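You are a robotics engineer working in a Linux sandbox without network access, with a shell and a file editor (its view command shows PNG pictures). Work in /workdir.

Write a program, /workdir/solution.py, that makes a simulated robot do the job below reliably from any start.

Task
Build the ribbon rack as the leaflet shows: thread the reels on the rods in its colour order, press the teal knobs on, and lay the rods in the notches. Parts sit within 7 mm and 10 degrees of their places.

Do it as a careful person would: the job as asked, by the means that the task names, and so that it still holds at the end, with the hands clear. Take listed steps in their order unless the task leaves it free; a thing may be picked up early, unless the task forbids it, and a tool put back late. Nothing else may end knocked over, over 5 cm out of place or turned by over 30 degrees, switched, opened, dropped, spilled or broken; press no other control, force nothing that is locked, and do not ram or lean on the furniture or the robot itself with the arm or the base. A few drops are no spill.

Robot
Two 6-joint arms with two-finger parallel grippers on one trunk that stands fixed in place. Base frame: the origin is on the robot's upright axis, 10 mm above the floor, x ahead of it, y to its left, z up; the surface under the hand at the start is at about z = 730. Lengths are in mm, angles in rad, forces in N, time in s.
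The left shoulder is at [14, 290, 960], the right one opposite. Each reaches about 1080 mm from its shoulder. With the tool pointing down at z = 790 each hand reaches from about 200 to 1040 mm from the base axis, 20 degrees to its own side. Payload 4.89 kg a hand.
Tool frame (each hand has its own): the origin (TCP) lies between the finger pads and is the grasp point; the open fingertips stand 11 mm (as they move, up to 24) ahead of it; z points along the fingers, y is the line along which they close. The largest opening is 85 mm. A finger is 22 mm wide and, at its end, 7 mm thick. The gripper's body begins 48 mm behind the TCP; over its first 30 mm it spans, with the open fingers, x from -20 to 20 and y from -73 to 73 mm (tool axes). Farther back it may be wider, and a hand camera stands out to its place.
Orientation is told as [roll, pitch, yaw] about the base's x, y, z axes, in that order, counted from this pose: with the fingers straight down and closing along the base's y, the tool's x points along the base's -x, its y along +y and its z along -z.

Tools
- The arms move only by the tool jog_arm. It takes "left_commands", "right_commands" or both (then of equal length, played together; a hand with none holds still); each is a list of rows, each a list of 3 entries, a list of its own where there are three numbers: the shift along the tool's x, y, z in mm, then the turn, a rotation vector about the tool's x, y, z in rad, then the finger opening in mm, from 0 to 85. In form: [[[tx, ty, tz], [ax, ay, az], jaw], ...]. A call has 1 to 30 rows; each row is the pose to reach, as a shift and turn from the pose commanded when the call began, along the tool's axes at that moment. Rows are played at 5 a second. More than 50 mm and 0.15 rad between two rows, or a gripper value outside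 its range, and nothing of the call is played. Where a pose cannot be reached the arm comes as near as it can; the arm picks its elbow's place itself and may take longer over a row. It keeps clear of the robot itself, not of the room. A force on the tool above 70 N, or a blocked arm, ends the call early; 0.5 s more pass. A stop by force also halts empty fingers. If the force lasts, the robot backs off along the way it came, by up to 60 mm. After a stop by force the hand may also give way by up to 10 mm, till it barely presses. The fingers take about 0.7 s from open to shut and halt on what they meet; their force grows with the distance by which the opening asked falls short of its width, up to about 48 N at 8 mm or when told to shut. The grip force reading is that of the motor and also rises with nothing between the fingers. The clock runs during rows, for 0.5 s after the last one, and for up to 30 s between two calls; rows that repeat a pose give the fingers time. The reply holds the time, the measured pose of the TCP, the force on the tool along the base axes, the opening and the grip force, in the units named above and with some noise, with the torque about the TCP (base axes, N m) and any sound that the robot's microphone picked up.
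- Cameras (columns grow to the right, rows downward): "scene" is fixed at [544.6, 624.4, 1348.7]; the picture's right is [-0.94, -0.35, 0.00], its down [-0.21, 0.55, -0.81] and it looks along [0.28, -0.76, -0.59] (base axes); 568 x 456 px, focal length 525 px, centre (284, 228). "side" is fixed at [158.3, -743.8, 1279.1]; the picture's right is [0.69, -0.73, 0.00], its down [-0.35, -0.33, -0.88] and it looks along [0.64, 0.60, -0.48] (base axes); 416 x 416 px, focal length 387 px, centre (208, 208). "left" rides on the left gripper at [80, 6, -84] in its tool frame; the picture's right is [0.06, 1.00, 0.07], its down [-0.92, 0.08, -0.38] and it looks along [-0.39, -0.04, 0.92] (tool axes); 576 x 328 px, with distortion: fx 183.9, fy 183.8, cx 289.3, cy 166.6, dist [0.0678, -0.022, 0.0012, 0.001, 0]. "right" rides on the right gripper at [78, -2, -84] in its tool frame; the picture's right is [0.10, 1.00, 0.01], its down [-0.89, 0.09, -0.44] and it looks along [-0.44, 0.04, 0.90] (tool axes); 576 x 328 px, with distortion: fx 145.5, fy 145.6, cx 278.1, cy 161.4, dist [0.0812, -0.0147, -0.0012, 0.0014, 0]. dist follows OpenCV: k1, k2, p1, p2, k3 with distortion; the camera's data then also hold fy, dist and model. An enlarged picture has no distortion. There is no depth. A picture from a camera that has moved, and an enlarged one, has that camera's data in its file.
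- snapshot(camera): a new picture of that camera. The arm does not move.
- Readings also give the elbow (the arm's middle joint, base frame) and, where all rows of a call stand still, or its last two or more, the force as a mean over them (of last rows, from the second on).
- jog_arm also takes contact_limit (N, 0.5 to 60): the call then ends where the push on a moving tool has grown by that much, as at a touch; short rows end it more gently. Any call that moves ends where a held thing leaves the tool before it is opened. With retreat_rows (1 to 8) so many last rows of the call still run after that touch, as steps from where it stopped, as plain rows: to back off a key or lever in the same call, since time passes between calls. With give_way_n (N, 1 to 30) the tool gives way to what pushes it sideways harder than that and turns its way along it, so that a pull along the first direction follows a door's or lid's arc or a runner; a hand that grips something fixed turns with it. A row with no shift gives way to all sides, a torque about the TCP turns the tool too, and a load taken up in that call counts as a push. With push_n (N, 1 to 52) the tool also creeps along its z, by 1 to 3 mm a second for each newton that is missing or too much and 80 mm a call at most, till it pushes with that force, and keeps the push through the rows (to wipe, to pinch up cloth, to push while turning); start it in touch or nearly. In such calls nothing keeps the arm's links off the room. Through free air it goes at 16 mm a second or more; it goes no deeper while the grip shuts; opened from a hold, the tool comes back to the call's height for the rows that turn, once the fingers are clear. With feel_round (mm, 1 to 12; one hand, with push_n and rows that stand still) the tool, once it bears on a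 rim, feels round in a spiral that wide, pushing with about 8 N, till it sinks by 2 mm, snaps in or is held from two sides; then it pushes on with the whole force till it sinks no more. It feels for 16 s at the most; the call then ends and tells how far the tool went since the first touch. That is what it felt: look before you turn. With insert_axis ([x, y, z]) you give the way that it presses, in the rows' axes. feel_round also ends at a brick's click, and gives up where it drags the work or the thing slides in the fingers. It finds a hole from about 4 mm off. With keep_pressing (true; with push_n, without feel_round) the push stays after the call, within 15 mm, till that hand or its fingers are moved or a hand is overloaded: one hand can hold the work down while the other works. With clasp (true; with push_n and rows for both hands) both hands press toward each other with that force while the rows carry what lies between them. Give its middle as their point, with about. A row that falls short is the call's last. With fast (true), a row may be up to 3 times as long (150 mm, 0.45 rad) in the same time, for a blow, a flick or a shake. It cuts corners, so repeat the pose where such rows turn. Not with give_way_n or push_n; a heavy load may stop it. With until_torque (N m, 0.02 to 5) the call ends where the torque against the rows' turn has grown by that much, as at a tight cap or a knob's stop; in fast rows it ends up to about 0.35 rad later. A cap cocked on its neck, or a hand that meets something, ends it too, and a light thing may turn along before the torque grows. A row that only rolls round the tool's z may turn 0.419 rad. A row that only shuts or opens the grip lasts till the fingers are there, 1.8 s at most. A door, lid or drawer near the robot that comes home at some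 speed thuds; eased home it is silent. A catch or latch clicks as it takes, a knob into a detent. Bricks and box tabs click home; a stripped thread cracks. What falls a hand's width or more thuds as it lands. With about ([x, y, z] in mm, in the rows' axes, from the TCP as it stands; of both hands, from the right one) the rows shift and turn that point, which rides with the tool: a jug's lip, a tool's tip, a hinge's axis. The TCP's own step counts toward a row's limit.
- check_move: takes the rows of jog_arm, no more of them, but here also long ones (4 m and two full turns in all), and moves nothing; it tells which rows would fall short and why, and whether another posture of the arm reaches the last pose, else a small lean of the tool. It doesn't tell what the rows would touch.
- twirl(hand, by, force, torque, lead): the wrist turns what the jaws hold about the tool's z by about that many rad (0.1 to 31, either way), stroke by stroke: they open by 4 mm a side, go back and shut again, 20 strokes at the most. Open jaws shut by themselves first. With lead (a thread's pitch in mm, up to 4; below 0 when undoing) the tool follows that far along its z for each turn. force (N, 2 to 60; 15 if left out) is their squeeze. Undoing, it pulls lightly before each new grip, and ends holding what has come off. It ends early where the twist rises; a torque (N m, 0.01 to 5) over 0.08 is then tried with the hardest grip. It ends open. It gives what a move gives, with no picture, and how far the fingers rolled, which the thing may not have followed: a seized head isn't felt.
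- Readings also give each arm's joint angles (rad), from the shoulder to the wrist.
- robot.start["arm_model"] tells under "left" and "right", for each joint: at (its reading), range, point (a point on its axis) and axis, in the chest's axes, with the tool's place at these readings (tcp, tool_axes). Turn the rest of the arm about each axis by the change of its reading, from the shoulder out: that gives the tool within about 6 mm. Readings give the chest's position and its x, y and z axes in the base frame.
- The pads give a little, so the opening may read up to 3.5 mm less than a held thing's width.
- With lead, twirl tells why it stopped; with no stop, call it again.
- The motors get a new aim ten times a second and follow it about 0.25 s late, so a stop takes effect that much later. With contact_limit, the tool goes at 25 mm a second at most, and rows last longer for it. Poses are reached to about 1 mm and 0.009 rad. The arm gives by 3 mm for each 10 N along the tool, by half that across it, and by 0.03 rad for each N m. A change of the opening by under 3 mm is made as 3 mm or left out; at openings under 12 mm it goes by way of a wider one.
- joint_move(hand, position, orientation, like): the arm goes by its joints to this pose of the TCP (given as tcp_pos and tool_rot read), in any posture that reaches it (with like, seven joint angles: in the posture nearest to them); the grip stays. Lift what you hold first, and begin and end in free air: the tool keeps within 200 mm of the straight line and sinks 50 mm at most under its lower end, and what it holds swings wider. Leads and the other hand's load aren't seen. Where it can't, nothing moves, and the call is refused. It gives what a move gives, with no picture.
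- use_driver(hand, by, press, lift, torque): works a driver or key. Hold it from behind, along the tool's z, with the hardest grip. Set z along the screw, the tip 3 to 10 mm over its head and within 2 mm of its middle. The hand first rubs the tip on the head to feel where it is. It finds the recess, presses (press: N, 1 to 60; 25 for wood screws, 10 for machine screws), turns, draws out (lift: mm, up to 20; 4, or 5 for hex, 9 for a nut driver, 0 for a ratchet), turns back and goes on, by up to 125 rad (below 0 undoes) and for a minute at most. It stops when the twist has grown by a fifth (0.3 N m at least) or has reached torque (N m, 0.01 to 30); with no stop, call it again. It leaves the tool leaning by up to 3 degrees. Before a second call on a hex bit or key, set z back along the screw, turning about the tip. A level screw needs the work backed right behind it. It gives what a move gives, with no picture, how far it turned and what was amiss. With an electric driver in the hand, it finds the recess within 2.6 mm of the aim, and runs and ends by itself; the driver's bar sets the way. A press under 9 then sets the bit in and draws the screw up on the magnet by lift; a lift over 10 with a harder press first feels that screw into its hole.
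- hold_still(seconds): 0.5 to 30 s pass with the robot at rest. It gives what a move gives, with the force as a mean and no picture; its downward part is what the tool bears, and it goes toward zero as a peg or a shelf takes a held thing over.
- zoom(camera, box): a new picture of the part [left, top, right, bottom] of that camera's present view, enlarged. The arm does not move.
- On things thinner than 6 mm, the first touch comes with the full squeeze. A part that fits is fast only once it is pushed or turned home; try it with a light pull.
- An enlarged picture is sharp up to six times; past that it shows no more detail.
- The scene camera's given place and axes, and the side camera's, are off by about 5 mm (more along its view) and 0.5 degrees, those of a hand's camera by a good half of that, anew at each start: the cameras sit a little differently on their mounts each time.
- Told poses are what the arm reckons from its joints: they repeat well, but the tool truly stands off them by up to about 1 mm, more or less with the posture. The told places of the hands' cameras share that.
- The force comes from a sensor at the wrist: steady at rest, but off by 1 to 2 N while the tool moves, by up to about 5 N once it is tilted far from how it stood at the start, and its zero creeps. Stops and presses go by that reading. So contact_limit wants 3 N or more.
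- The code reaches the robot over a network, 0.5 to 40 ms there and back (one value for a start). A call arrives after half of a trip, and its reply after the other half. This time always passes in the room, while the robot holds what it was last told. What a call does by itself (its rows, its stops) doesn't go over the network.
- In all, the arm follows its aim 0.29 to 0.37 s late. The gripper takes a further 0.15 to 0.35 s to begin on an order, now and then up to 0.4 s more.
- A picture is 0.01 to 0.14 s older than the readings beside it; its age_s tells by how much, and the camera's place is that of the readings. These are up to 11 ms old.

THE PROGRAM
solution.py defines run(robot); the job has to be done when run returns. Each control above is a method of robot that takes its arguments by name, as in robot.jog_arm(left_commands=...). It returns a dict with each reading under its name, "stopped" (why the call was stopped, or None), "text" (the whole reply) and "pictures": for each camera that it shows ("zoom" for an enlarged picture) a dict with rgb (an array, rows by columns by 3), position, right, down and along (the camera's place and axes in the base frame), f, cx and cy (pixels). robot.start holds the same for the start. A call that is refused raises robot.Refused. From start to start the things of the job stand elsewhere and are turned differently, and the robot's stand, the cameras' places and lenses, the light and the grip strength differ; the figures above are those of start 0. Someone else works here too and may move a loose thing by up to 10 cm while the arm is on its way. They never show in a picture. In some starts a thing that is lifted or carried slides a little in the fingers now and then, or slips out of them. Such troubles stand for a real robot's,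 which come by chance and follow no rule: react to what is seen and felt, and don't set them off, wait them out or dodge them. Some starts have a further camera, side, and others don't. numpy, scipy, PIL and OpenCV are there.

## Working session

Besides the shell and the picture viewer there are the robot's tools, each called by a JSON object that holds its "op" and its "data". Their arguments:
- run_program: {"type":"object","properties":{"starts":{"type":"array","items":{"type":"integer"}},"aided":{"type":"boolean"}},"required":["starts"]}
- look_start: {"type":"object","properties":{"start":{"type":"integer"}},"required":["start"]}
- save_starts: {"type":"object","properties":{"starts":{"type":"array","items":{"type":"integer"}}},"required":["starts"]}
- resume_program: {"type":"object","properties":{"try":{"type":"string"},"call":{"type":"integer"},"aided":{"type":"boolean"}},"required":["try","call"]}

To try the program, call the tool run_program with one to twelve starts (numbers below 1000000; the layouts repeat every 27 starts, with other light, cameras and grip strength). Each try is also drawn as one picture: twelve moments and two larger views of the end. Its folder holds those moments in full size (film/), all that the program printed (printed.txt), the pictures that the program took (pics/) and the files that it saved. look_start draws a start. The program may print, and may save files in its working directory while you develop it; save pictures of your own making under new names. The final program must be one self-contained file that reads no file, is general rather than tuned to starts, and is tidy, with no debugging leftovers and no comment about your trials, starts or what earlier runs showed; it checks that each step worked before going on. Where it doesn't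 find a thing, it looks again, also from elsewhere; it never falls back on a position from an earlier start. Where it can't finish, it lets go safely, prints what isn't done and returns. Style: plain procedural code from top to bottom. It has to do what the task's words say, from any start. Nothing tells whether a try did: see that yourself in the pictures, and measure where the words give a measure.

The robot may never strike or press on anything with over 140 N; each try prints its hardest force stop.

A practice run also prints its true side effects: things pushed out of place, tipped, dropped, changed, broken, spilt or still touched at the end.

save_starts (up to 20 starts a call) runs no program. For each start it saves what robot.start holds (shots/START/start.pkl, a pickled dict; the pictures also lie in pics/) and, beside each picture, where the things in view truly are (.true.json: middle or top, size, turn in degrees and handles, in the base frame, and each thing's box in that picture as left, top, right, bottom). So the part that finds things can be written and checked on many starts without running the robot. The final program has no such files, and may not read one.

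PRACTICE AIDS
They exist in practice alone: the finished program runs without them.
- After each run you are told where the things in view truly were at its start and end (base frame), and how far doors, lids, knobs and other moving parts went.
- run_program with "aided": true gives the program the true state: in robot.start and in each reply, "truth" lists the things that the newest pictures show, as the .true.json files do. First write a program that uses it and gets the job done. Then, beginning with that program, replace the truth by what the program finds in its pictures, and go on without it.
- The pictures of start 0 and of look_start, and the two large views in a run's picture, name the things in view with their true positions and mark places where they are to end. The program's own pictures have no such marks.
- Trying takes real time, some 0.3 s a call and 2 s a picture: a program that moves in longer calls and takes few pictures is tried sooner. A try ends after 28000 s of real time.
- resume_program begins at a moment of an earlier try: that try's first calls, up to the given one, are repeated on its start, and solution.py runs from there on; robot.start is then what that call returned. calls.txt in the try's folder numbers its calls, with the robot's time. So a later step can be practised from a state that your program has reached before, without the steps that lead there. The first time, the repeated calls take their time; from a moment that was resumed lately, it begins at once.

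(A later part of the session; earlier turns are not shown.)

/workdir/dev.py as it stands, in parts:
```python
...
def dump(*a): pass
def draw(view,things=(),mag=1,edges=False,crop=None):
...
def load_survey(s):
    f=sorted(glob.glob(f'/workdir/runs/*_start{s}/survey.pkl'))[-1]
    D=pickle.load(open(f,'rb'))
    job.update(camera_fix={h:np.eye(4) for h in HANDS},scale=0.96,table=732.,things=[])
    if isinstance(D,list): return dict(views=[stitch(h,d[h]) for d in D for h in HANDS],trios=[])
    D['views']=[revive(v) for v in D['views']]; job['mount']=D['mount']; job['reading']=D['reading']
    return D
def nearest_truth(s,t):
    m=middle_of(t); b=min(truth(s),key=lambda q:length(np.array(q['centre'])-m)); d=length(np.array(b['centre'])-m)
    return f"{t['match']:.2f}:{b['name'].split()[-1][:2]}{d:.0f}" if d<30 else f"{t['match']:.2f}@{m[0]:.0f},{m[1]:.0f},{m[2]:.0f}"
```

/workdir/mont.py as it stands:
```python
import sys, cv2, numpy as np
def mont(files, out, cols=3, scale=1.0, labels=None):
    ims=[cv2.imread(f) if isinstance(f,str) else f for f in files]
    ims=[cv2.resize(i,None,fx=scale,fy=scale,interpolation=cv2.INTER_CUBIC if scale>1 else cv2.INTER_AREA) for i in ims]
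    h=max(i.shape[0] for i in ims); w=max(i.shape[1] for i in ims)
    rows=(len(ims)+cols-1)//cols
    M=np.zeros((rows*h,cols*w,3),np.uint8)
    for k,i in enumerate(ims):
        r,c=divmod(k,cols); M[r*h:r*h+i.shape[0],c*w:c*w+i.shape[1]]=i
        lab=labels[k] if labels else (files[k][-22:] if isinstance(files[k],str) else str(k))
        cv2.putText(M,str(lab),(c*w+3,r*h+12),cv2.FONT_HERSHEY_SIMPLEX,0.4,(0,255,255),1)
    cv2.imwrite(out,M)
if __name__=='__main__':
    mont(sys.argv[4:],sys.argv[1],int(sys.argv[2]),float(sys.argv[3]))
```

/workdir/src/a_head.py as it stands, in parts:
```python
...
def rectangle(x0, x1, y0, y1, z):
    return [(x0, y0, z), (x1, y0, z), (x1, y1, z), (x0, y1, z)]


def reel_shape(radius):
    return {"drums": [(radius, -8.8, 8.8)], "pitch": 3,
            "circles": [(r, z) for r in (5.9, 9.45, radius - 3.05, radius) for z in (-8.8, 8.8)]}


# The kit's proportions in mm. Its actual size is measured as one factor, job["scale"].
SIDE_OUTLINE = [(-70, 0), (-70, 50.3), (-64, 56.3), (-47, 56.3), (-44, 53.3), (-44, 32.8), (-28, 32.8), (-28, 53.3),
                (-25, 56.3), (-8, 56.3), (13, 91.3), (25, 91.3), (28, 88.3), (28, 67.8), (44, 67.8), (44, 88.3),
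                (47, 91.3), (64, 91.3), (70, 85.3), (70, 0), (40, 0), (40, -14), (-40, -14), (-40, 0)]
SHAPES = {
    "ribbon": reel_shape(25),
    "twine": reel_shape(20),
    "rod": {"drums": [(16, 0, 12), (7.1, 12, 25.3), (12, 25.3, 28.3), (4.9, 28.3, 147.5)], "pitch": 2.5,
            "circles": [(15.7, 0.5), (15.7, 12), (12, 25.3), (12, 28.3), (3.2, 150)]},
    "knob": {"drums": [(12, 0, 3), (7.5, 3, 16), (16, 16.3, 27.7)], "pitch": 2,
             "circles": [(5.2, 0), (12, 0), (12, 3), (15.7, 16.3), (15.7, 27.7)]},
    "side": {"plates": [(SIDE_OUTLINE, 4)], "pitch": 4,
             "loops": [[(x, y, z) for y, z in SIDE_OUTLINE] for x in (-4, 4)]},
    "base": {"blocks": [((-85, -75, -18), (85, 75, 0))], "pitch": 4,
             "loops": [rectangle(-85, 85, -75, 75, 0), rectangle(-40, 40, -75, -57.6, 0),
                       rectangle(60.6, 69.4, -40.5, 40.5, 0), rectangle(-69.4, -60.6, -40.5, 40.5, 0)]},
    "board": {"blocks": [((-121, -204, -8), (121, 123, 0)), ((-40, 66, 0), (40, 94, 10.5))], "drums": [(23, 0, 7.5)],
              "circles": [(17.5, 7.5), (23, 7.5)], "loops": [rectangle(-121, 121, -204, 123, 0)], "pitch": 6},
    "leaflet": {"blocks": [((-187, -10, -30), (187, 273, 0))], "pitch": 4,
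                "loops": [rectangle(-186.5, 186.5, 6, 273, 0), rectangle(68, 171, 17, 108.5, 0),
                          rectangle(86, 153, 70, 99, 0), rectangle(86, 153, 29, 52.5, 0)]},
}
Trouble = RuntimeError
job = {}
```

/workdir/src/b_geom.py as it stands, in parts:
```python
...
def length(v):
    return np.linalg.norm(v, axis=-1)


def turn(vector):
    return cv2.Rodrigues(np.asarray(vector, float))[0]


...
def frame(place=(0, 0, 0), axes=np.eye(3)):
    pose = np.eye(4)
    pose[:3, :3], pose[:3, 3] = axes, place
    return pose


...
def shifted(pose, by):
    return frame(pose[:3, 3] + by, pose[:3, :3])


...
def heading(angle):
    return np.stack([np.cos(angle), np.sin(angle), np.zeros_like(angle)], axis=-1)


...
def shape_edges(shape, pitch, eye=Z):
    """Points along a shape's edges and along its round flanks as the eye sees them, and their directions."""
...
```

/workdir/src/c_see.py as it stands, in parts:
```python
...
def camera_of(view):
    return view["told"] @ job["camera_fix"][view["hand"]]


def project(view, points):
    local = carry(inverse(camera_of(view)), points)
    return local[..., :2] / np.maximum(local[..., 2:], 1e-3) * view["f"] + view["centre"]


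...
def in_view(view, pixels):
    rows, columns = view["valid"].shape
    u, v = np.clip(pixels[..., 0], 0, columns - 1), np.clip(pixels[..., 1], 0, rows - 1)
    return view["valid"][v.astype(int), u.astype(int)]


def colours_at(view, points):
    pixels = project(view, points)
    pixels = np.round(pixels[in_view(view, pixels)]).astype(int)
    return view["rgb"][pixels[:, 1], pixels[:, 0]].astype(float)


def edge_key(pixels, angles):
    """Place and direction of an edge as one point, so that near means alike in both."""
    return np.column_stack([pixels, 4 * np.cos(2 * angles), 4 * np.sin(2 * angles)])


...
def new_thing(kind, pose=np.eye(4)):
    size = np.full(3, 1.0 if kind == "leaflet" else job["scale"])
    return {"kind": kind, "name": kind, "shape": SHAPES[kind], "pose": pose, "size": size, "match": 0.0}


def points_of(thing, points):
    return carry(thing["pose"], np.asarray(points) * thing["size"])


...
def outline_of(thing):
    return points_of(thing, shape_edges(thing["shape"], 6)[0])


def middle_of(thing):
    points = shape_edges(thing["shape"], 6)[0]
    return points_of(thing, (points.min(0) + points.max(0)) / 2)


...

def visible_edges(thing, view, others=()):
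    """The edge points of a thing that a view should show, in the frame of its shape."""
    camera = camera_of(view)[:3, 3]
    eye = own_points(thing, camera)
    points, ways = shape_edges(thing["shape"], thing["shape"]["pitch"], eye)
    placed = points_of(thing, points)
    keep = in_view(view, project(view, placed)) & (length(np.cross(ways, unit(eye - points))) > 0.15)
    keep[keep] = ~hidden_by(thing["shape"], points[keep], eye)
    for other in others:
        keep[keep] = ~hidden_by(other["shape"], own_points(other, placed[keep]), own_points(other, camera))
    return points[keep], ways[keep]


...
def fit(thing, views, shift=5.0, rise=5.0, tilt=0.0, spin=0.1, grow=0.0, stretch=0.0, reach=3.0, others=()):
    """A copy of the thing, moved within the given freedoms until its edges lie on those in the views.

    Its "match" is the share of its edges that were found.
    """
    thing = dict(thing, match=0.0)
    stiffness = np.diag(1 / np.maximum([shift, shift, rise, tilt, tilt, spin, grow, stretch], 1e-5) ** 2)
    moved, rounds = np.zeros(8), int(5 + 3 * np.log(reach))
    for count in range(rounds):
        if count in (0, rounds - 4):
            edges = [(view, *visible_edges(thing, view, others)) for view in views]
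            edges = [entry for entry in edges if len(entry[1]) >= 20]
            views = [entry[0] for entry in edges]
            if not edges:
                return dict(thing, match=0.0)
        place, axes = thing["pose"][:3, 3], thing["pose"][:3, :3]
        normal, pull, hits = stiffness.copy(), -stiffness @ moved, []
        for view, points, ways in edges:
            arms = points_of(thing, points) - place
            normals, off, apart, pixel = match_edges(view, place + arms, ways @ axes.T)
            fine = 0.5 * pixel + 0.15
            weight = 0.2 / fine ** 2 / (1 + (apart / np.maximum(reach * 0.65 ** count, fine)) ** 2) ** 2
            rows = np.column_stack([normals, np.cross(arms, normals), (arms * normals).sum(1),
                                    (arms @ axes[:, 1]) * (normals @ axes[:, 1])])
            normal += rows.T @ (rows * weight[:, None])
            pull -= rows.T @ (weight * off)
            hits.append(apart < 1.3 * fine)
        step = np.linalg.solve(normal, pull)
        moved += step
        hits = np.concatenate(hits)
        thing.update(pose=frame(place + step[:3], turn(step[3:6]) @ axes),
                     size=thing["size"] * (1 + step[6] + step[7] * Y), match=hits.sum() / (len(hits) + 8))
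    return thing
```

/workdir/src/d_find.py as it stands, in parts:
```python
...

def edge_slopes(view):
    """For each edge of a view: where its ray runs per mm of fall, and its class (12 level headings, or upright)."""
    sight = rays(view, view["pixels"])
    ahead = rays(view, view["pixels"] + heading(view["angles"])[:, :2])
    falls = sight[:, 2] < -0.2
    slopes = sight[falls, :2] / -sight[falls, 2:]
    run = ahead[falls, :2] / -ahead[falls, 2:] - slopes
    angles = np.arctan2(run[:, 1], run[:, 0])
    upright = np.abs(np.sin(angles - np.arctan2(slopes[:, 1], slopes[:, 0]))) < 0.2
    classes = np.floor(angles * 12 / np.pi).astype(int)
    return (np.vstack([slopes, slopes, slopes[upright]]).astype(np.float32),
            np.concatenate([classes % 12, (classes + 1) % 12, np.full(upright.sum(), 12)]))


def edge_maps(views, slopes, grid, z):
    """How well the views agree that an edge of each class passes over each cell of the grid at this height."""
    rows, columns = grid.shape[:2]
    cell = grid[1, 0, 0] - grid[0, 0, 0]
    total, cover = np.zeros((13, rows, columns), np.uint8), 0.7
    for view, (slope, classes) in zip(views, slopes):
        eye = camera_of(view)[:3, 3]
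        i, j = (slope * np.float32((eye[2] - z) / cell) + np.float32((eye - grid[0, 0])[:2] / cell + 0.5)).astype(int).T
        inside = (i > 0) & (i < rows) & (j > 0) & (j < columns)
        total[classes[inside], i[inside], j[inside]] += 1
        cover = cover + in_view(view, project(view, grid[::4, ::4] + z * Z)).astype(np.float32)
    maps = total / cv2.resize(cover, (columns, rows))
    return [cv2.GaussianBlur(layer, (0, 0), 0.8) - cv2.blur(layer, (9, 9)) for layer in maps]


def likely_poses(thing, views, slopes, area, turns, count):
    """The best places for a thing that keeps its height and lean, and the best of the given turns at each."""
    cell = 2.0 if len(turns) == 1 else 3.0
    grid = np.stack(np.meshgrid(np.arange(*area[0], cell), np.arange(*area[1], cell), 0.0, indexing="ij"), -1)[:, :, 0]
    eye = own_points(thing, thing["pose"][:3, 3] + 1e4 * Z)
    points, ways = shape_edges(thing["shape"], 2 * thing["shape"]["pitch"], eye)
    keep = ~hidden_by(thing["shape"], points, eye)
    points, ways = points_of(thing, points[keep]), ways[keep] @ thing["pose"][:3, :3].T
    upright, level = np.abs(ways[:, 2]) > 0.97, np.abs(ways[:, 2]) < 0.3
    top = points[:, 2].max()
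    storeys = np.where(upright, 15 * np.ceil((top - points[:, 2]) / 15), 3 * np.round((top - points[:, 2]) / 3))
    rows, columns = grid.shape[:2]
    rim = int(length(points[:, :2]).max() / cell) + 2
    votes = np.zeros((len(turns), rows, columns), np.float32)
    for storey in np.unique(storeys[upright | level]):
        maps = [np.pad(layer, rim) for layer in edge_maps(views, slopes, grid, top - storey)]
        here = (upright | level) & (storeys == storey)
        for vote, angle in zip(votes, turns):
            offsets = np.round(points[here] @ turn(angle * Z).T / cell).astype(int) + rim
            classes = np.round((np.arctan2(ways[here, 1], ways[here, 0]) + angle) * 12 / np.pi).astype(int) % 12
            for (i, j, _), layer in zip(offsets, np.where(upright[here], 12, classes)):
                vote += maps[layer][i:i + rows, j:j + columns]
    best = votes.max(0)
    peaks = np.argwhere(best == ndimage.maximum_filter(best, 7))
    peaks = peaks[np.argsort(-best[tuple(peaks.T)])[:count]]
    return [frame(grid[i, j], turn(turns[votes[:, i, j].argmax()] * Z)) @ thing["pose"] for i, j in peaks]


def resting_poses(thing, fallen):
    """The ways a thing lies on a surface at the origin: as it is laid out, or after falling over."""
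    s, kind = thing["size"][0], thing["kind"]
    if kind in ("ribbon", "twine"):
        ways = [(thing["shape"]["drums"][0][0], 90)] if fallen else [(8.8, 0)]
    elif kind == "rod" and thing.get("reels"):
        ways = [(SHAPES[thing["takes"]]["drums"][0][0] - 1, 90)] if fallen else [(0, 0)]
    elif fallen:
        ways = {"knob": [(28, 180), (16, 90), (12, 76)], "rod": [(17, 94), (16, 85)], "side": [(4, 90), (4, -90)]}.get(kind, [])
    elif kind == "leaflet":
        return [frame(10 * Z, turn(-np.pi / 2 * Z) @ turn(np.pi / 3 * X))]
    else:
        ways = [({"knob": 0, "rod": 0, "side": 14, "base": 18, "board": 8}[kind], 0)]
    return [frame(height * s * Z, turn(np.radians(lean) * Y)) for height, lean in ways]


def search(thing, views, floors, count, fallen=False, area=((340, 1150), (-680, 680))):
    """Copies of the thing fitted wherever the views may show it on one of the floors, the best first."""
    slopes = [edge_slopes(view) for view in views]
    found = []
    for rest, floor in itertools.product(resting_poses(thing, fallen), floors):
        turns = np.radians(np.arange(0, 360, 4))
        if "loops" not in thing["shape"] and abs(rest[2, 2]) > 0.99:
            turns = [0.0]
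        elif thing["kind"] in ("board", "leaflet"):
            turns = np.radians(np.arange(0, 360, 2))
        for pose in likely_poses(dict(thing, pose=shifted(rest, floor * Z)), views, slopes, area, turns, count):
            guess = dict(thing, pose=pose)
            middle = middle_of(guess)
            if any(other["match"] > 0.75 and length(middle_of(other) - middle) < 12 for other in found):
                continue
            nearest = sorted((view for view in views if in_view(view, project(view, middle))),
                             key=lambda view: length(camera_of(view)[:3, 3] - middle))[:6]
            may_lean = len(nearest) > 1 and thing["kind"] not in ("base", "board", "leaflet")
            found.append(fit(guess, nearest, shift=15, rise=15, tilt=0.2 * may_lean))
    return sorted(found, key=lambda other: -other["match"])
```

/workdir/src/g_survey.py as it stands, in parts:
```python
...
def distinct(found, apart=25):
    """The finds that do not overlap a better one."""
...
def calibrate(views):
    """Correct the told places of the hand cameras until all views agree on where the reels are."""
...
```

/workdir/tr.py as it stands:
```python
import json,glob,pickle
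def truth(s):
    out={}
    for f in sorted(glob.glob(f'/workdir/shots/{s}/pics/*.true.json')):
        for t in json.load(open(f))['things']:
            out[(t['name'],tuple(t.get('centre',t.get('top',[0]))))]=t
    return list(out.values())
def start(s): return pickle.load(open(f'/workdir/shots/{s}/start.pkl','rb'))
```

View /workdir/v/a.png

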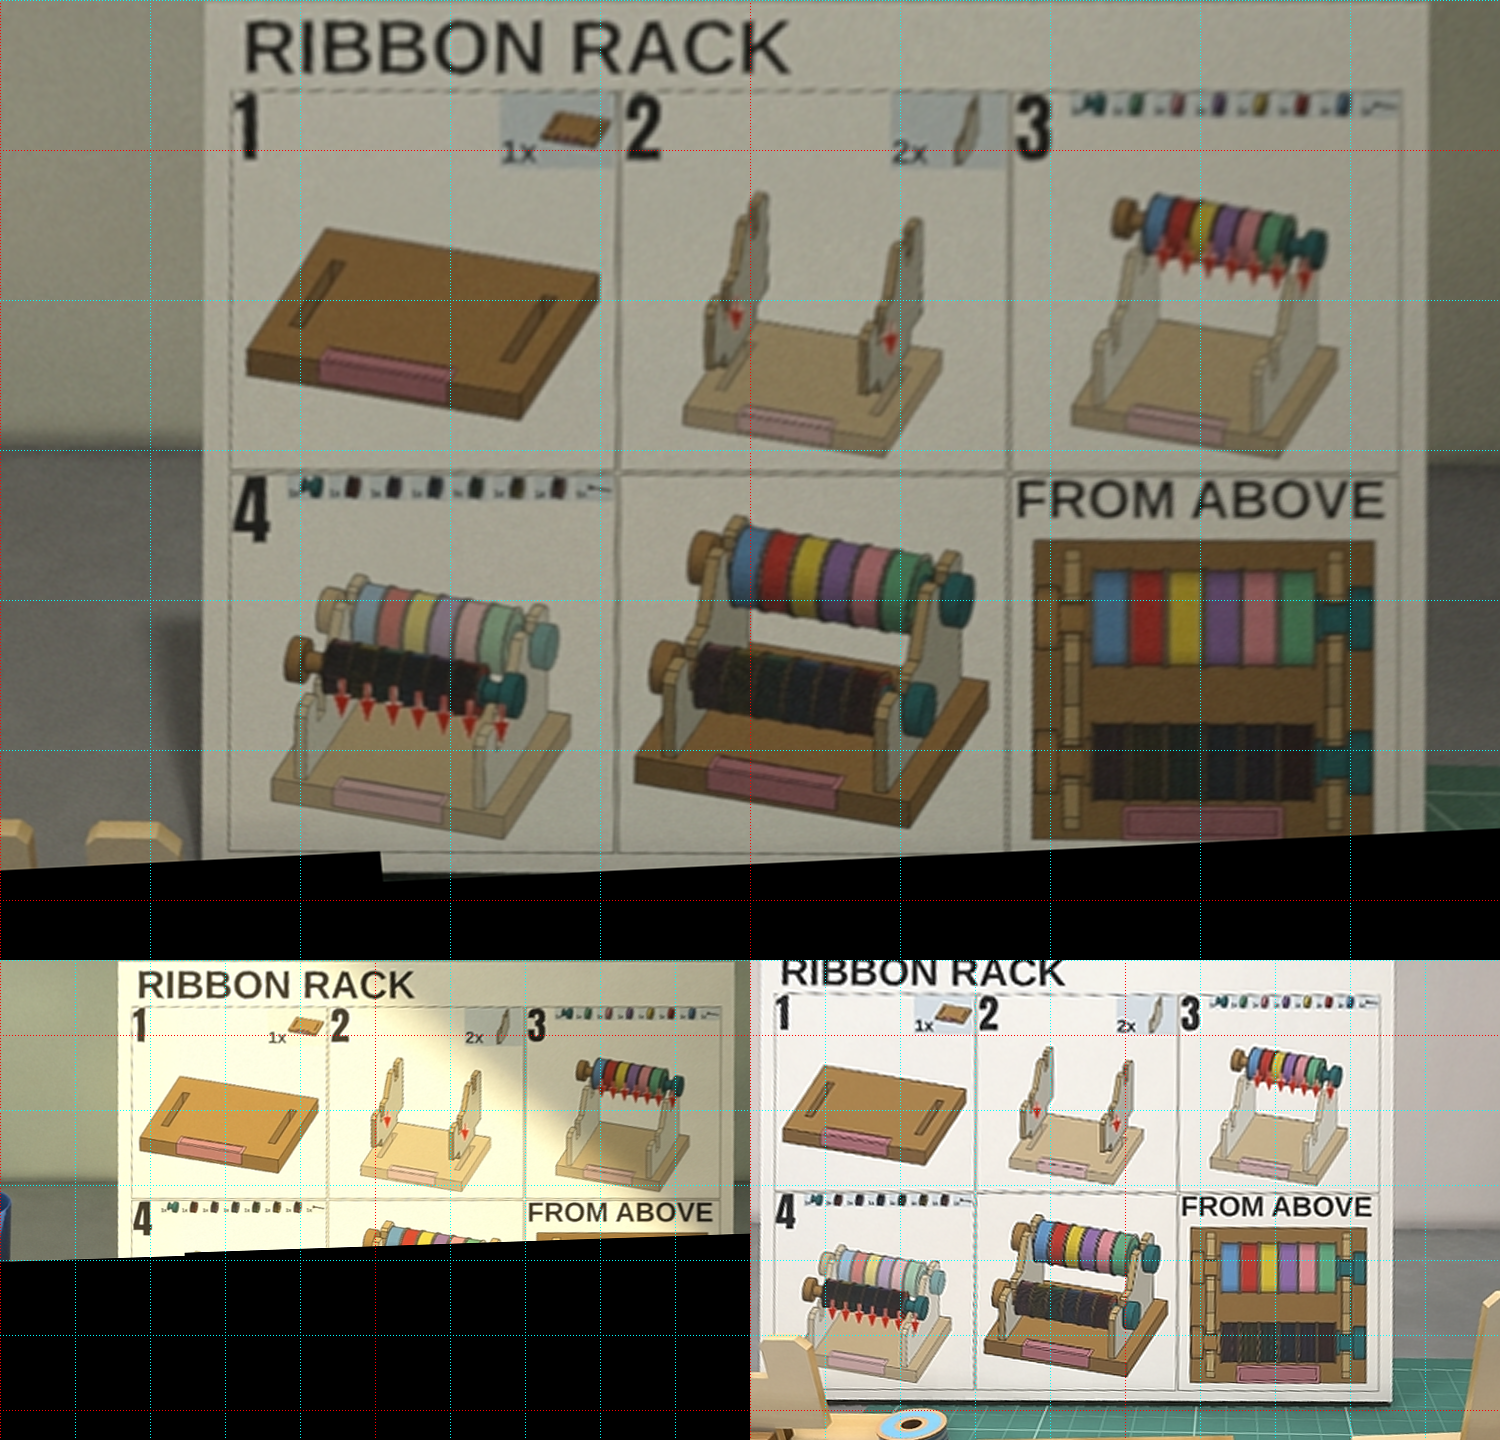

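```bash
cd /workdir && python - <<'E'
s=open('src/a_head.py').read()
a=s.index("def reel_shape"); b=s.index("# The kit's")
s=s[:a]+'''def reel_shape(radius):
    return {"drums": [(radius, -8.8, 8.8)], "pitch": 3, "finish": "any",
            "circles": [(r, z) for r in (5.9, 9.45, radius - 3.05, radius) for z in (-8.8, 8.8)],
            "spots": [((radius / 2 + 3.2) * np.cos(k), (radius / 2 + 3.2) * np.sin(k), 8.8) for k in range(25)]}


'''+s[b:]
a=s.index("SHAPES = {"); b=s.index("Trouble")
s=s[:a]+'''SHAPES = {
    "ribbon": reel_shape(25),
    "twine": reel_shape(20),
    "rod": {"drums": [(16, 0, 12), (7.1, 12, 25.3), (12, 25.3, 28.3), (4.9, 28.3, 147.5)], "pitch": 2.5,
            "circles": [(15.7, 0.5), (15.7, 12), (12, 25.3), (12, 28.3), (3.2, 150)],
            "finish": "wood", "spots": [(0, 0, z) for z in range(5, 145, 10)]},
    "knob": {"drums": [(12, 0, 3), (7.5, 3, 16), (16, 16.3, 27.7)], "pitch": 2,
             "circles": [(5.2, 0), (12, 0), (12, 3), (15.7, 16.3), (15.7, 27.7)],
             "finish": "teal", "spots": rectangle(-7, 7, -7, 7, 22)},
    "side": {"plates": [(SIDE_OUTLINE, 4)], "pitch": 4,
             "loops": [[(x, y, z) for y, z in SIDE_OUTLINE] for x in (-4, 4)],
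             "finish": "wood", "spots": [(0, y, z) for y in (-57, -15, 15, 57) for z in (20, 45)]},
    "base": {"blocks": [((-85, -75, -18), (85, 75, 0))], "pitch": 4,
             "loops": [rectangle(-85, 85, -75, 75, 0), rectangle(-40, 40, -75, -57.6, 0),
                       rectangle(60.6, 69.4, -40.5, 40.5, 0), rectangle(-69.4, -60.6, -40.5, 40.5, 0)],
             "finish": "pink", "spots": [(x, y, 0) for x in range(-35, 36, 10) for y in (-71, -61)]},
    "board": {"blocks": [((-121, -204, -8), (121, 123, 0)), ((-40, 66, 0), (40, 94, 10.5))], "drums": [(23, 0, 7.5)],
              "circles": [(17.5, 7.5), (23, 7.5)], "loops": [rectangle(-121, 121, -204, 123, 0)], "pitch": 5,
              "finish": "wood", "spots": rectangle(-100, 100, -180, 100, 0) + rectangle(-50, 50, -100, 30, 0)},
    "leaflet": {"blocks": [((-200, -10, -150), (200, 292, 0))], "pitch": 4,
                "loops": [rectangle(-200, 200, 0, 289, 0), rectangle(71.3, 183, 10.8, 108.8, 0),
                          rectangle(90.5, 163.7, 67.6, 99, 0), rectangle(90.5, 163.7, 23.5, 49, 0)],
                "finish": "print", "spots": rectangle(80, 175, 55, 62, 0)},
}
'''+s[b:]
open('src/a_head.py','w').write(s)

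s=open('src/c_see.py').read()
s=s.replace('''def edge_key(''','''def has_finish(colours, finish):
    r, g, b = np.moveaxis(np.asarray(colours, float), -1, 0)
    return {"wood": (b < 0.8 * r) & (b < g) & (g < r), "pink": (r > 1.06 * g) & (b > 0.9 * g),
            "teal": (g > 1.12 * r) & (b > 0.86 * g) & (b < 1.3 * g), "print": r > 0.9 * g, "any": r >= 0}[finish]


def edge_key(''')
s=s.replace('''def visible_edges(''','''def colour_of(thing, views):
    colours = np.vstack([colours_at(view, points_of(thing, thing["shape"]["spots"])) for view in views])
    return np.median(colours, axis=0) if len(colours) else np.zeros(3)


def visible_edges(''')
s=s.replace("fine = 0.5 * pixel + 0.15\n","fine = 0.5 * pixel + (0.15 if len(views) == 1 else 0.35)\n")
s=s.replace("""match=hits.sum() / (len(hits) + 8))""","""match=hits.sum() / max(len(hits) + 8, fewest))""")
s=s.replace("""    for count in range(rounds):
        if count in""","""    fewest = 0.3 * len(shape_edges(thing["shape"], thing["shape"]["pitch"])[0])
    for count in range(rounds):
        if count in""")
open('src/c_see.py','w').write(s)

s=open('src/d_find.py').read()
s=s.replace('''def edge_slopes(view):
    """For each edge of a view: where its ray runs per mm of fall, and its class (12 level headings, or upright)."""
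''','''def edge_slopes(view, finish):
    """For each edge beside such a finish: where its ray runs per mm of fall, and its class (12 headings, or upright)."""
    beside = view["pixels"] + np.multiply.outer([-2, 2], heading(view["angles"] + np.pi / 2)[:, :2])
    u, v = np.moveaxis(beside.round().astype(int), -1, 0)
''')
s=s.replace("falls = sight[:, 2] < -0.2\n","falls = (sight[:, 2] < -0.2) & has_finish(view[\"rgb\"][v, u], finish).any(0)\n")
s=s.replace("np.zeros((13, rows, columns), np.uint8), 0.7","np.zeros((13, rows, columns), np.uint8), 2.0")
s=s.replace("np.abs(ways[:, 2]) > 0.97","np.abs(ways[:, 2]) > 0.8")
s=s.replace("frame(10 * Z, turn(-np.pi / 2","frame(8 * Z, turn(-np.pi / 2")
a=s.index("def search(")
s=s[:a]+'''def best_fit(guesses, views, **freedoms):
    return max((fit(guess, views, **freedoms) for guess in guesses), key=lambda thing: thing["match"])


def settle_guess(guess, views):
    """Fit a rough guess. One that matches half is tried again from a little aside, or leaning."""
    kind, middle = guess["kind"], middle_of(guess)
    views = sorted((view for view in views if in_view(view, project(view, outline_of(guess))).mean() > 0.5),
                   key=lambda view: length(camera_of(view)[:3, 3] - middle))[:6]
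    may_lean = len(views) > 1 and kind not in ("base", "board", "leaflet")
    freedoms = dict(shift=15, rise=15, tilt=0.2 * may_lean, grow=0.03 * (kind == "leaflet"))
    thing = fit(guess, views, reach=4, **freedoms)
    if 0.3 < thing["match"] < 0.75 and len(views) > 1:
        nudges = [frame(5 * way) for way in (X, -X, Y, -Y)]
        if kind in ("ribbon", "twine"):
            nudges = [frame(8 * Z, turn(0.25 * way)) @ frame(-8 * Z) for way in (X, -X, Y, -Y)]
        thing = best_fit([thing] + [dict(thing, pose=thing["pose"] @ nudge) for nudge in nudges], views, **freedoms)
    if not views or not has_finish(colour_of(thing, views), thing["shape"]["finish"]):
        thing["match"] *= 0.5
    return thing


def search(thing, views, floors, count, fallen=False, area=((370, 1150), (-680, 680))):
    """Copies of the thing fitted wherever the views may show it on one of the floors, the best first."""
    slopes = [edge_slopes(view, "wood" if thing["kind"] == "base" else thing["shape"]["finish"]) for view in views]
    guesses, found = [], []
    for rest, floor in itertools.product(resting_poses(thing, fallen), floors):
        turns = {"board": np.arange(0, 360, 2), "leaflet": np.arange(-40, 40, 1.5)}.get(thing["kind"], np.arange(0, 360, 4))
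        if "loops" not in thing["shape"] and abs(rest[2, 2]) > 0.99:
            turns = [0.0]
        guesses += likely_poses(dict(thing, pose=shifted(rest, floor * Z)), views, slopes, area, np.radians(turns), count)
    for _, pose in sorted(guesses, key=lambda guess: -guess[0]):
        guess = dict(thing, pose=pose)
        if not any(other["match"] > 0.7 and length(middle_of(other) - middle_of(guess)) < 25 for other in found):
            found.append(settle_guess(guess, views))
        if len(found) == count:
            break
    return sorted(found, key=lambda other: -other["match"])
'''
s=s.replace("""    return [frame(grid[i, j], turn(turns[votes[:, i, j].argmax()] * Z)) @ thing["pose"] for i, j in peaks]""","""    return [(best[i, j] / len(points), frame(grid[i, j], turn(turns[votes[:, i, j].argmax()] * Z)) @ thing["pose"])
            for i, j in peaks]""")
s=s.replace('''"""The best places for a thing that keeps its height and lean, and the best of the given turns at each."""''','''"""Votes and poses of the best places for a thing that keeps its height and lean, with its best turn at each."""''')
open('src/d_find.py','w').write(s)
E
cat > t7.py <<'E'
from dev import *
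import os
for s in map(int,sys.argv[1:]):
    V=load_survey(s)['views']; t=time.time()
    for k in range(2):
        calibrate(V)
        R=distinct([r for kind in ('ribbon','twine') for r in search(new_thing(kind),V,[job['table']+f for f in (4,12,20)],4)])[:7]
        R=[fit(r,V,grow=0.05,tilt=.2) for r in R]
        job['scale']=np.median([r['size'][0] for r in R]); job['table']=np.median([r['pose'][2,3] for r in R])-16.8*job['scale']
    pickle.dump(job['camera_fix'],open(f'v/fix{s}.pkl','wb')); print(s,'calib',job['scale'],job['table'],round(time.time()-t,1)); t=time.time()
    F=search(new_thing('base'),V,[job['table'],job['table']+8],4); print([nearest_truth(s,f) for f in F])
    b=fit(F[0],V,grow=0.05)
    job['scale']=b['size'][0]; job['table']=b['pose'][2,3]-18*job['scale']
    print(nearest_truth(s,b),job['scale'],job['table'],[t for t in truth(s) if 'base' in t['name']][0]['foot_top_z'],round(time.time()-t,1))
    for kind,n,fl,fallen in (('board',4,[0],0),('side',4,[0,8],0),('rod',4,[0,8],0),('rod',3,[0,8],1),('knob',4,[0,8],0),('knob',3,[0,8],1),('ribbon',8,[0,8],0),('twine',9,[0,8],0)):
        t=time.time(); F=distinct(search(new_thing(kind),V,[job['table']+f for f in fl],n,fallen))
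        print('  ',kind,fallen,round(time.time()-t,1),' '.join(nearest_truth(s,f) for f in F[:min(7,n-1)]))
    t=time.time(); F=[f for k in (.92,.97,1.02,1.07) for f in search(dict(new_thing('leaflet'),size=np.full(3,k)),V,[job['table']],2)]
    print('   leaflet',round(time.time()-t,1),[nearest_truth(s,f)+' %.3f'%f['size'][0] for f in sorted(F,key=lambda f:-f['match'])[:3]])
E
(python t7.py 17 2 14 > v/o1.txt 2>&1 &  python t7.py 3 13 23 > v/o2.txt 2>&1; wait; cat v/o1.txt v/o2.txt)
```

```text
calibrated 12 55 0.1 [-3.83 -2.06  5.77  0.82  0.35  1.97  3.27 -2.36 -3.99 -1.72 -3.18  0.32]
calibrated 13 56 0.1 [-3.88 -2.06  5.56  0.66  0.45  1.95  3.23 -2.34 -4.1  -1.8  -3.07  0.34]
17 calib 0.9438544513202998 733.2665009530361 17.0
['0.97:ba10', '0.22@655,8,751', '0.19@654,9,756', '0.16@649,35,758']
0.96:ba10 0.946036993618941 733.4941829369036 [733.0, 750.0] 1.1
   board 0 1.1 0.76@664,281,745 0.67@675,-273,745
   side 0 1.7 0.87:si1 0.85:si2 0.70@455,10,765
   rod 0 1.4 0.91:ro2 0.89:ro1 0.16@456,-420,814
   rod 1 2.2 0.46@738,-31,748 0.41@770,255,753
   knob 0 0.7 0.93@743,-203,753 0.53@725,104,747 0.41:re2
   knob 1 1.4 0.92@726,101,748 0.18:re5
   ribbon 0 0.9 0.95:re0 0.92:re1 0.92@588,195,750 0.90:re1 0.89:re1 0.87:re1 0.51:re3
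   twine 0 1.1 0.92:re1 0.90:re1 0.85:re1 0.82:re1 0.81:re1 0.67:re1 0.50:re4
   leaflet 6.4 ['0.62@947,27,867 1.004', '0.59@946,38,867 1.007', '0.57@945,32,865 0.975']
calibrated 13 61 0.11 [ 1.   -2.23 -1.09  2.8   0.64  3.43  3.04 -0.94 -0.15  7.01 -0.9   0.81]
calibrated 13 71 0.11 [ 1.14 -2.44 -0.84  2.39  0.    3.56  3.1  -1.14  0.09  6.86 -1.02  0.81]
2 calib 0.997401393830545 745.1572368319682 15.0
['0.96:ba9', '0.30:ba20', '0.26@850,-92,763']
0.99:ba9 1.0033338977816717 744.9759875468609 [745.0, 763.0] 1.2
   board 0 1.3 0.63@781,-403,757 0.60@818,113,757
   side 0 1.5 0.88:si1 0.85:si1 0.23@716,-404,796
   rod 0 1.4 0.92:ro1 0.91:ro1 0.26@472,555,829
   rod 1 2.0 0.37@679,-349,754 0.26@729,164,756
   knob 0 0.7 0.93@812,-295,766 0.89@636,154,759 0.52:re4
   knob 1 1.5 0.32@873,-263,756 0.29@1006,-329,758
   ribbon 0 1.1 0.94:re1 0.94:re1 0.92:re1 0.92:re1 0.86@785,16,762 0.64:re1 0.49:re3
   twine 0 1.3 0.94:re1 0.94:re1 0.91:re1 0.85:re1 0.83:re1 0.77:re1 0.45@788,16,763
   leaflet 6.5 ['0.85@1074,-103,883 1.054', '0.62@1072,-98,879 1.028', '0.59@1075,-108,886 1.080']
calibrated 11 41 0.09 [ 1.91 -1.22 -2.13  1.92  7.03 -5.55  0.54 -2.1   5.1   0.47 -1.13 -0.87]
calibrated 13 40 0.08 [ 2.02 -1.53 -1.88  1.41  6.86 -5.53  0.16 -2.84  5.   -1.16 -0.54 -0.65]
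14 calib 0.9874154066672891 735.4505297034985 13.5
['0.98:ba9', '0.19@812,87,753', '0.15@797,106,760']
0.95:ba9 0.9904299624244312 735.0962514846352 [735.0, 753.0] 1.1
   board 0 1.2 0.76@694,361,748 0.62@727,-182,748
   side 0 1.7 0.86:si1 0.85:si1 0.57@443,547,788
   rod 0 1.3 0.92:ro1 0.86:ro1 0.34@440,562,813
   rod 1 2.2 0.57@746,136,752 0.48@721,124,755
   knob 0 0.8 0.87@597,214,749 0.51:re2 0.40@882,-183,757
   knob 1 1.5 0.46:re8 0.29@596,213,757
   ribbon 0 1.1 0.94:re1 0.92:re1 0.92:re1 0.91:re1 0.90@597,469,752 0.83:re1 0.56:re1
   twine 0 1.5 0.89:re2 0.85:re1 0.83:re1 0.73:re1 0.48:re2 0.46:re1 0.45:re4
   leaflet 6.8 ['0.82@982,90,869 1.022', '0.66@981,99,870 1.030', '0.60@983,91,867 0.975']
calibrated 13 60 0.1 [-0.39 -1.13 -1.52  1.12  4.22 -2.67  0.32 -4.51  7.44  7.84  1.98  1.43]
calibrated 12 60 0.11 [-0.38 -1.06 -1.59  1.19  4.15 -2.59  0.25 -4.52  7.42  7.77  2.15  1.36]
3 calib 0.9253193366442259 738.3660063568356 14.3
['0.91:ba8', '0.19@924,-149,765', '0.17@924,-131,764', '0.16@461,574,763']
0.95:ba8 0.9309373524108717 738.1149212587222 [739.0, 756.0] 1.5
   board 0 0.8 0.82@635,279,749 0.77@687,-269,749
   side 0 1.8 0.86:si0 0.82:si1 0.65@442,13,793
   rod 0 1.4 0.88:ro2 0.27@442,35,816 0.22@446,-2,816
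   rod 1 2.0 0.88:ro1 0.44:ro26
   knob 0 0.6 0.95@639,-310,758 0.60:re4 0.41:re8
   knob 1 1.7 0.42:re8 0.33@932,-270,748
   ribbon 0 0.8 0.98:re1 0.98:re1 0.96@648,136,746 0.92:re2 0.91:re1 0.91:re1 0.51:re4
   twine 0 0.9 0.93:re1 0.90:re1 0.88:re2 0.86:re1 0.85:re2 0.82:re1 0.49:re3
   leaflet 6.2 ['0.87@920,-13,872 1.027', '0.60@922,-18,874 1.052', '0.55@918,-9,870 0.965']
calibrated 16 57 0.08 [-1.83  3.07  1.73  7.13  5.7   4.16  2.61  0.18 -2.7  -1.5   1.56  5.73]
calibrated 14 58 0.11 [-2.07  1.82  1.56  3.97  6.26  4.26  2.81  0.07 -2.99 -2.11  1.13  5.44]
13 calib 0.9761409179996219 730.4350680092991 13.4
['0.91:ba9', '0.33@629,-127,756', '0.30@631,-149,756', '0.21@836,13,749']
0.89:ba9 0.9785892614905123 730.633834867956 [730.0, 748.0] 1.5
   board 0 2.1 0.66@734,268,742 0.64:re16
   side 0 1.5 0.91:si1 0.84:si1 0.23@696,257,792
   rod 0 1.6 0.88:ro1 0.68:ro1 0.25@461,107,811
   rod 1 2.0 0.37@681,-235,738 0.34@876,-248,741
   knob 0 0.6 0.91@807,359,751 0.82@627,-141,744 0.39@869,-359,743
   knob 1 1.4 0.41@807,360,757 0.11@718,-147,745
   ribbon 0 0.9 0.90:re1 0.90:re1 0.90:re1 0.89:re1 0.87:re1 0.86@871,-354,747 0.49:re4
   twine 0 1.2 0.91:re1 0.87:re0 0.86:re1 0.80:re1 0.77:re1 0.71:re1 0.49@873,-355,749
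   leaflet 6.1 ['0.80@1030,-42,864 1.014', '0.55@1028,-32,865 1.026', '0.52@1028,-41,864 0.967']
calibrated 16 60 0.1 [-0.46 -1.4  -7.82  4.52 -0.89  2.78 -0.23 -2.1  -0.35  0.5  -0.95 -3.48]
calibrated 13 55 0.13 [-0.5  -1.45 -7.78  4.48 -0.81  2.85 -0.15 -1.84 -0.1   1.37 -1.08 -3.68]
23 calib 0.995393903787979 736.098043385227 17.1
['0.95:ba9', '0.27@716,82,754', '0.17@721,97,763']
0.96:ba9 0.9980921353754202 735.7783713707902 [736.0, 754.0] 1.3
   board 0 1.2 0.72@689,-164,749 0.70@669,391,748
   side 0 1.6 0.55@455,25,801 0.48@455,71,788 0.42:si1
   rod 0 1.2 0.84:ro0 0.24@458,50,812 0.18@464,-21,821
   rod 1 2.1 0.82:ro2 0.51:ro27
   knob 0 0.9 0.73@836,-227,757 0.65@828,377,757
   knob 1 1.4 0.29@529,23,755 0.28@830,376,761
   ribbon 0 0.8 0.97@502,240,749 0.94:re1 0.91:re1 0.90:re2 0.90:re1 0.84:re2 0.53:re2
   twine 0 1.3 0.92:re1 0.91:re1 0.90:re1 0.85:re1 0.82:re1 0.82:re1 0.44:re2
   leaflet 7.3 ['0.71@949,141,869 1.010', '0.61@947,148,869 0.970', '0.60@948,157,873 1.050']
```

```bash
cd /workdir && python - <<'E'
from dev import *
ims=[]
for s,sc,tab,pts in ((14,.99,735.1,[(882,-183,757),(658,221,748),(609,-71,749),(525,467,750)]),(3,.93,738.1,[(932,-270,748),(861,392,749)]),(23,.998,735.8,[(789,403,796),(828,377,757)])):
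    V=load_survey(s)['views']; job.update(camera_fix=pickle.load(open(f'v/fix{s}.pkl','rb')),scale=sc,table=tab)
    for p in pts:
        p=np.array(p,float); vs=sorted([v for v in V if in_view(v,project(v,p))],key=lambda v:length(camera_of(v)[:3,3]-p))[:4]
        vs+=[vs[-1]]*(4-len(vs))
        ims+=[draw(v,[],1.5,False,(p,230)) for v in vs]
    for k in ('side','rod','knob','board','base'):
        print(s,k,[(nearest_truth(s,f),colour_of(f,V)) for f in distinct(search(new_thing(k),V,[tab,tab+8],4))[:3]])
mont(ims,'v/a.png',8,1)
E
```

```text
14 side [('0.86:si1', array([187.5, 167.5, 131. ])), ('0.85:si1', array([141., 135., 112.])), ('0.57@443,547,788', array([131., 114.,  96.]))]
14 rod [('0.92:ro1', array([129., 105.,  59.])), ('0.86:ro1', array([133. ,  97. ,  50.5])), ('0.33@440,562,814', array([137.5, 121. , 103. ]))]
14 knob [('0.87@597,214,749', array([ 73. , 139.5, 138.5])), ('0.53:re2', array([122. , 149.5, 172. ])), ('0.40@882,-183,757', array([117., 140., 127.]))]
14 board [('0.76@694,361,748', array([172., 160., 119.])), ('0.63@727,-182,748', array([225., 200., 138.]))]
14 base [('0.98:ba9', array([221.5, 161. , 182.5])), ('0.19@812,87,753', array([172., 143.,  94.]))]
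3 side [('0.87:si0', array([229., 216., 165.])), ('0.82:si1', array([138., 120.,  85.])), ('0.64@442,13,791', array([82.5, 69. , 47.5]))]
3 rod [('0.88:ro2', array([102.5,  74. ,  32. ])), ('0.24@442,34,814', array([90., 72., 47.])), ('0.22@446,-2,816', array([80.5, 63. , 38.5]))]
3 knob [('0.96@639,-310,758', array([ 75. , 128. , 113.5])), ('0.61:re4', array([117. , 134. , 135.5])), ('0.41:re8', array([110. , 149.5, 174. ]))]
3 board [('0.80@635,279,750', array([225., 199., 124.])), ('0.74@687,-269,749', array([172. , 147.5,  98. ])), ('0.25@662,293,758', array([186.5, 167. , 123. ]))]
3 base [('0.94:ba8', array([242., 194., 182.])), ('0.27@687,28,755', array([212. , 167. ,  95.5])), ('0.19@751,-5,755', array([216., 171., 100.]))]
23 side [('0.54@455,46,801', array([70. , 54.5, 39.5])), ('0.48@455,71,788', array([70., 54., 39.])), ('0.42:si1', array([146., 134., 119.]))]
23 rod [('0.84:ro0', array([116.5,  87.5,  53.5])), ('0.24@458,50,812', array([73.5, 59. , 39.5])), ('0.18@464,-21,821', array([81.5, 69. , 53.5]))]
23 knob [('0.73@836,-227,757', array([ 54.5, 105.5, 107. ])), ('0.65@828,377,757', array([ 56.5, 121.5, 125. ]))]
23 board [('0.72@689,-164,749', array([153., 141., 111.])), ('0.70@669,391,748', array([166. , 145.5, 114. ])), ('0.41@666,208,758', array([172. , 146.5, 113. ]))]
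23 base [('0.95:ba9', array([222.5, 157. , 188. ])), ('0.27@716,81,754', array([168. , 132. ,  94.5]))]
```

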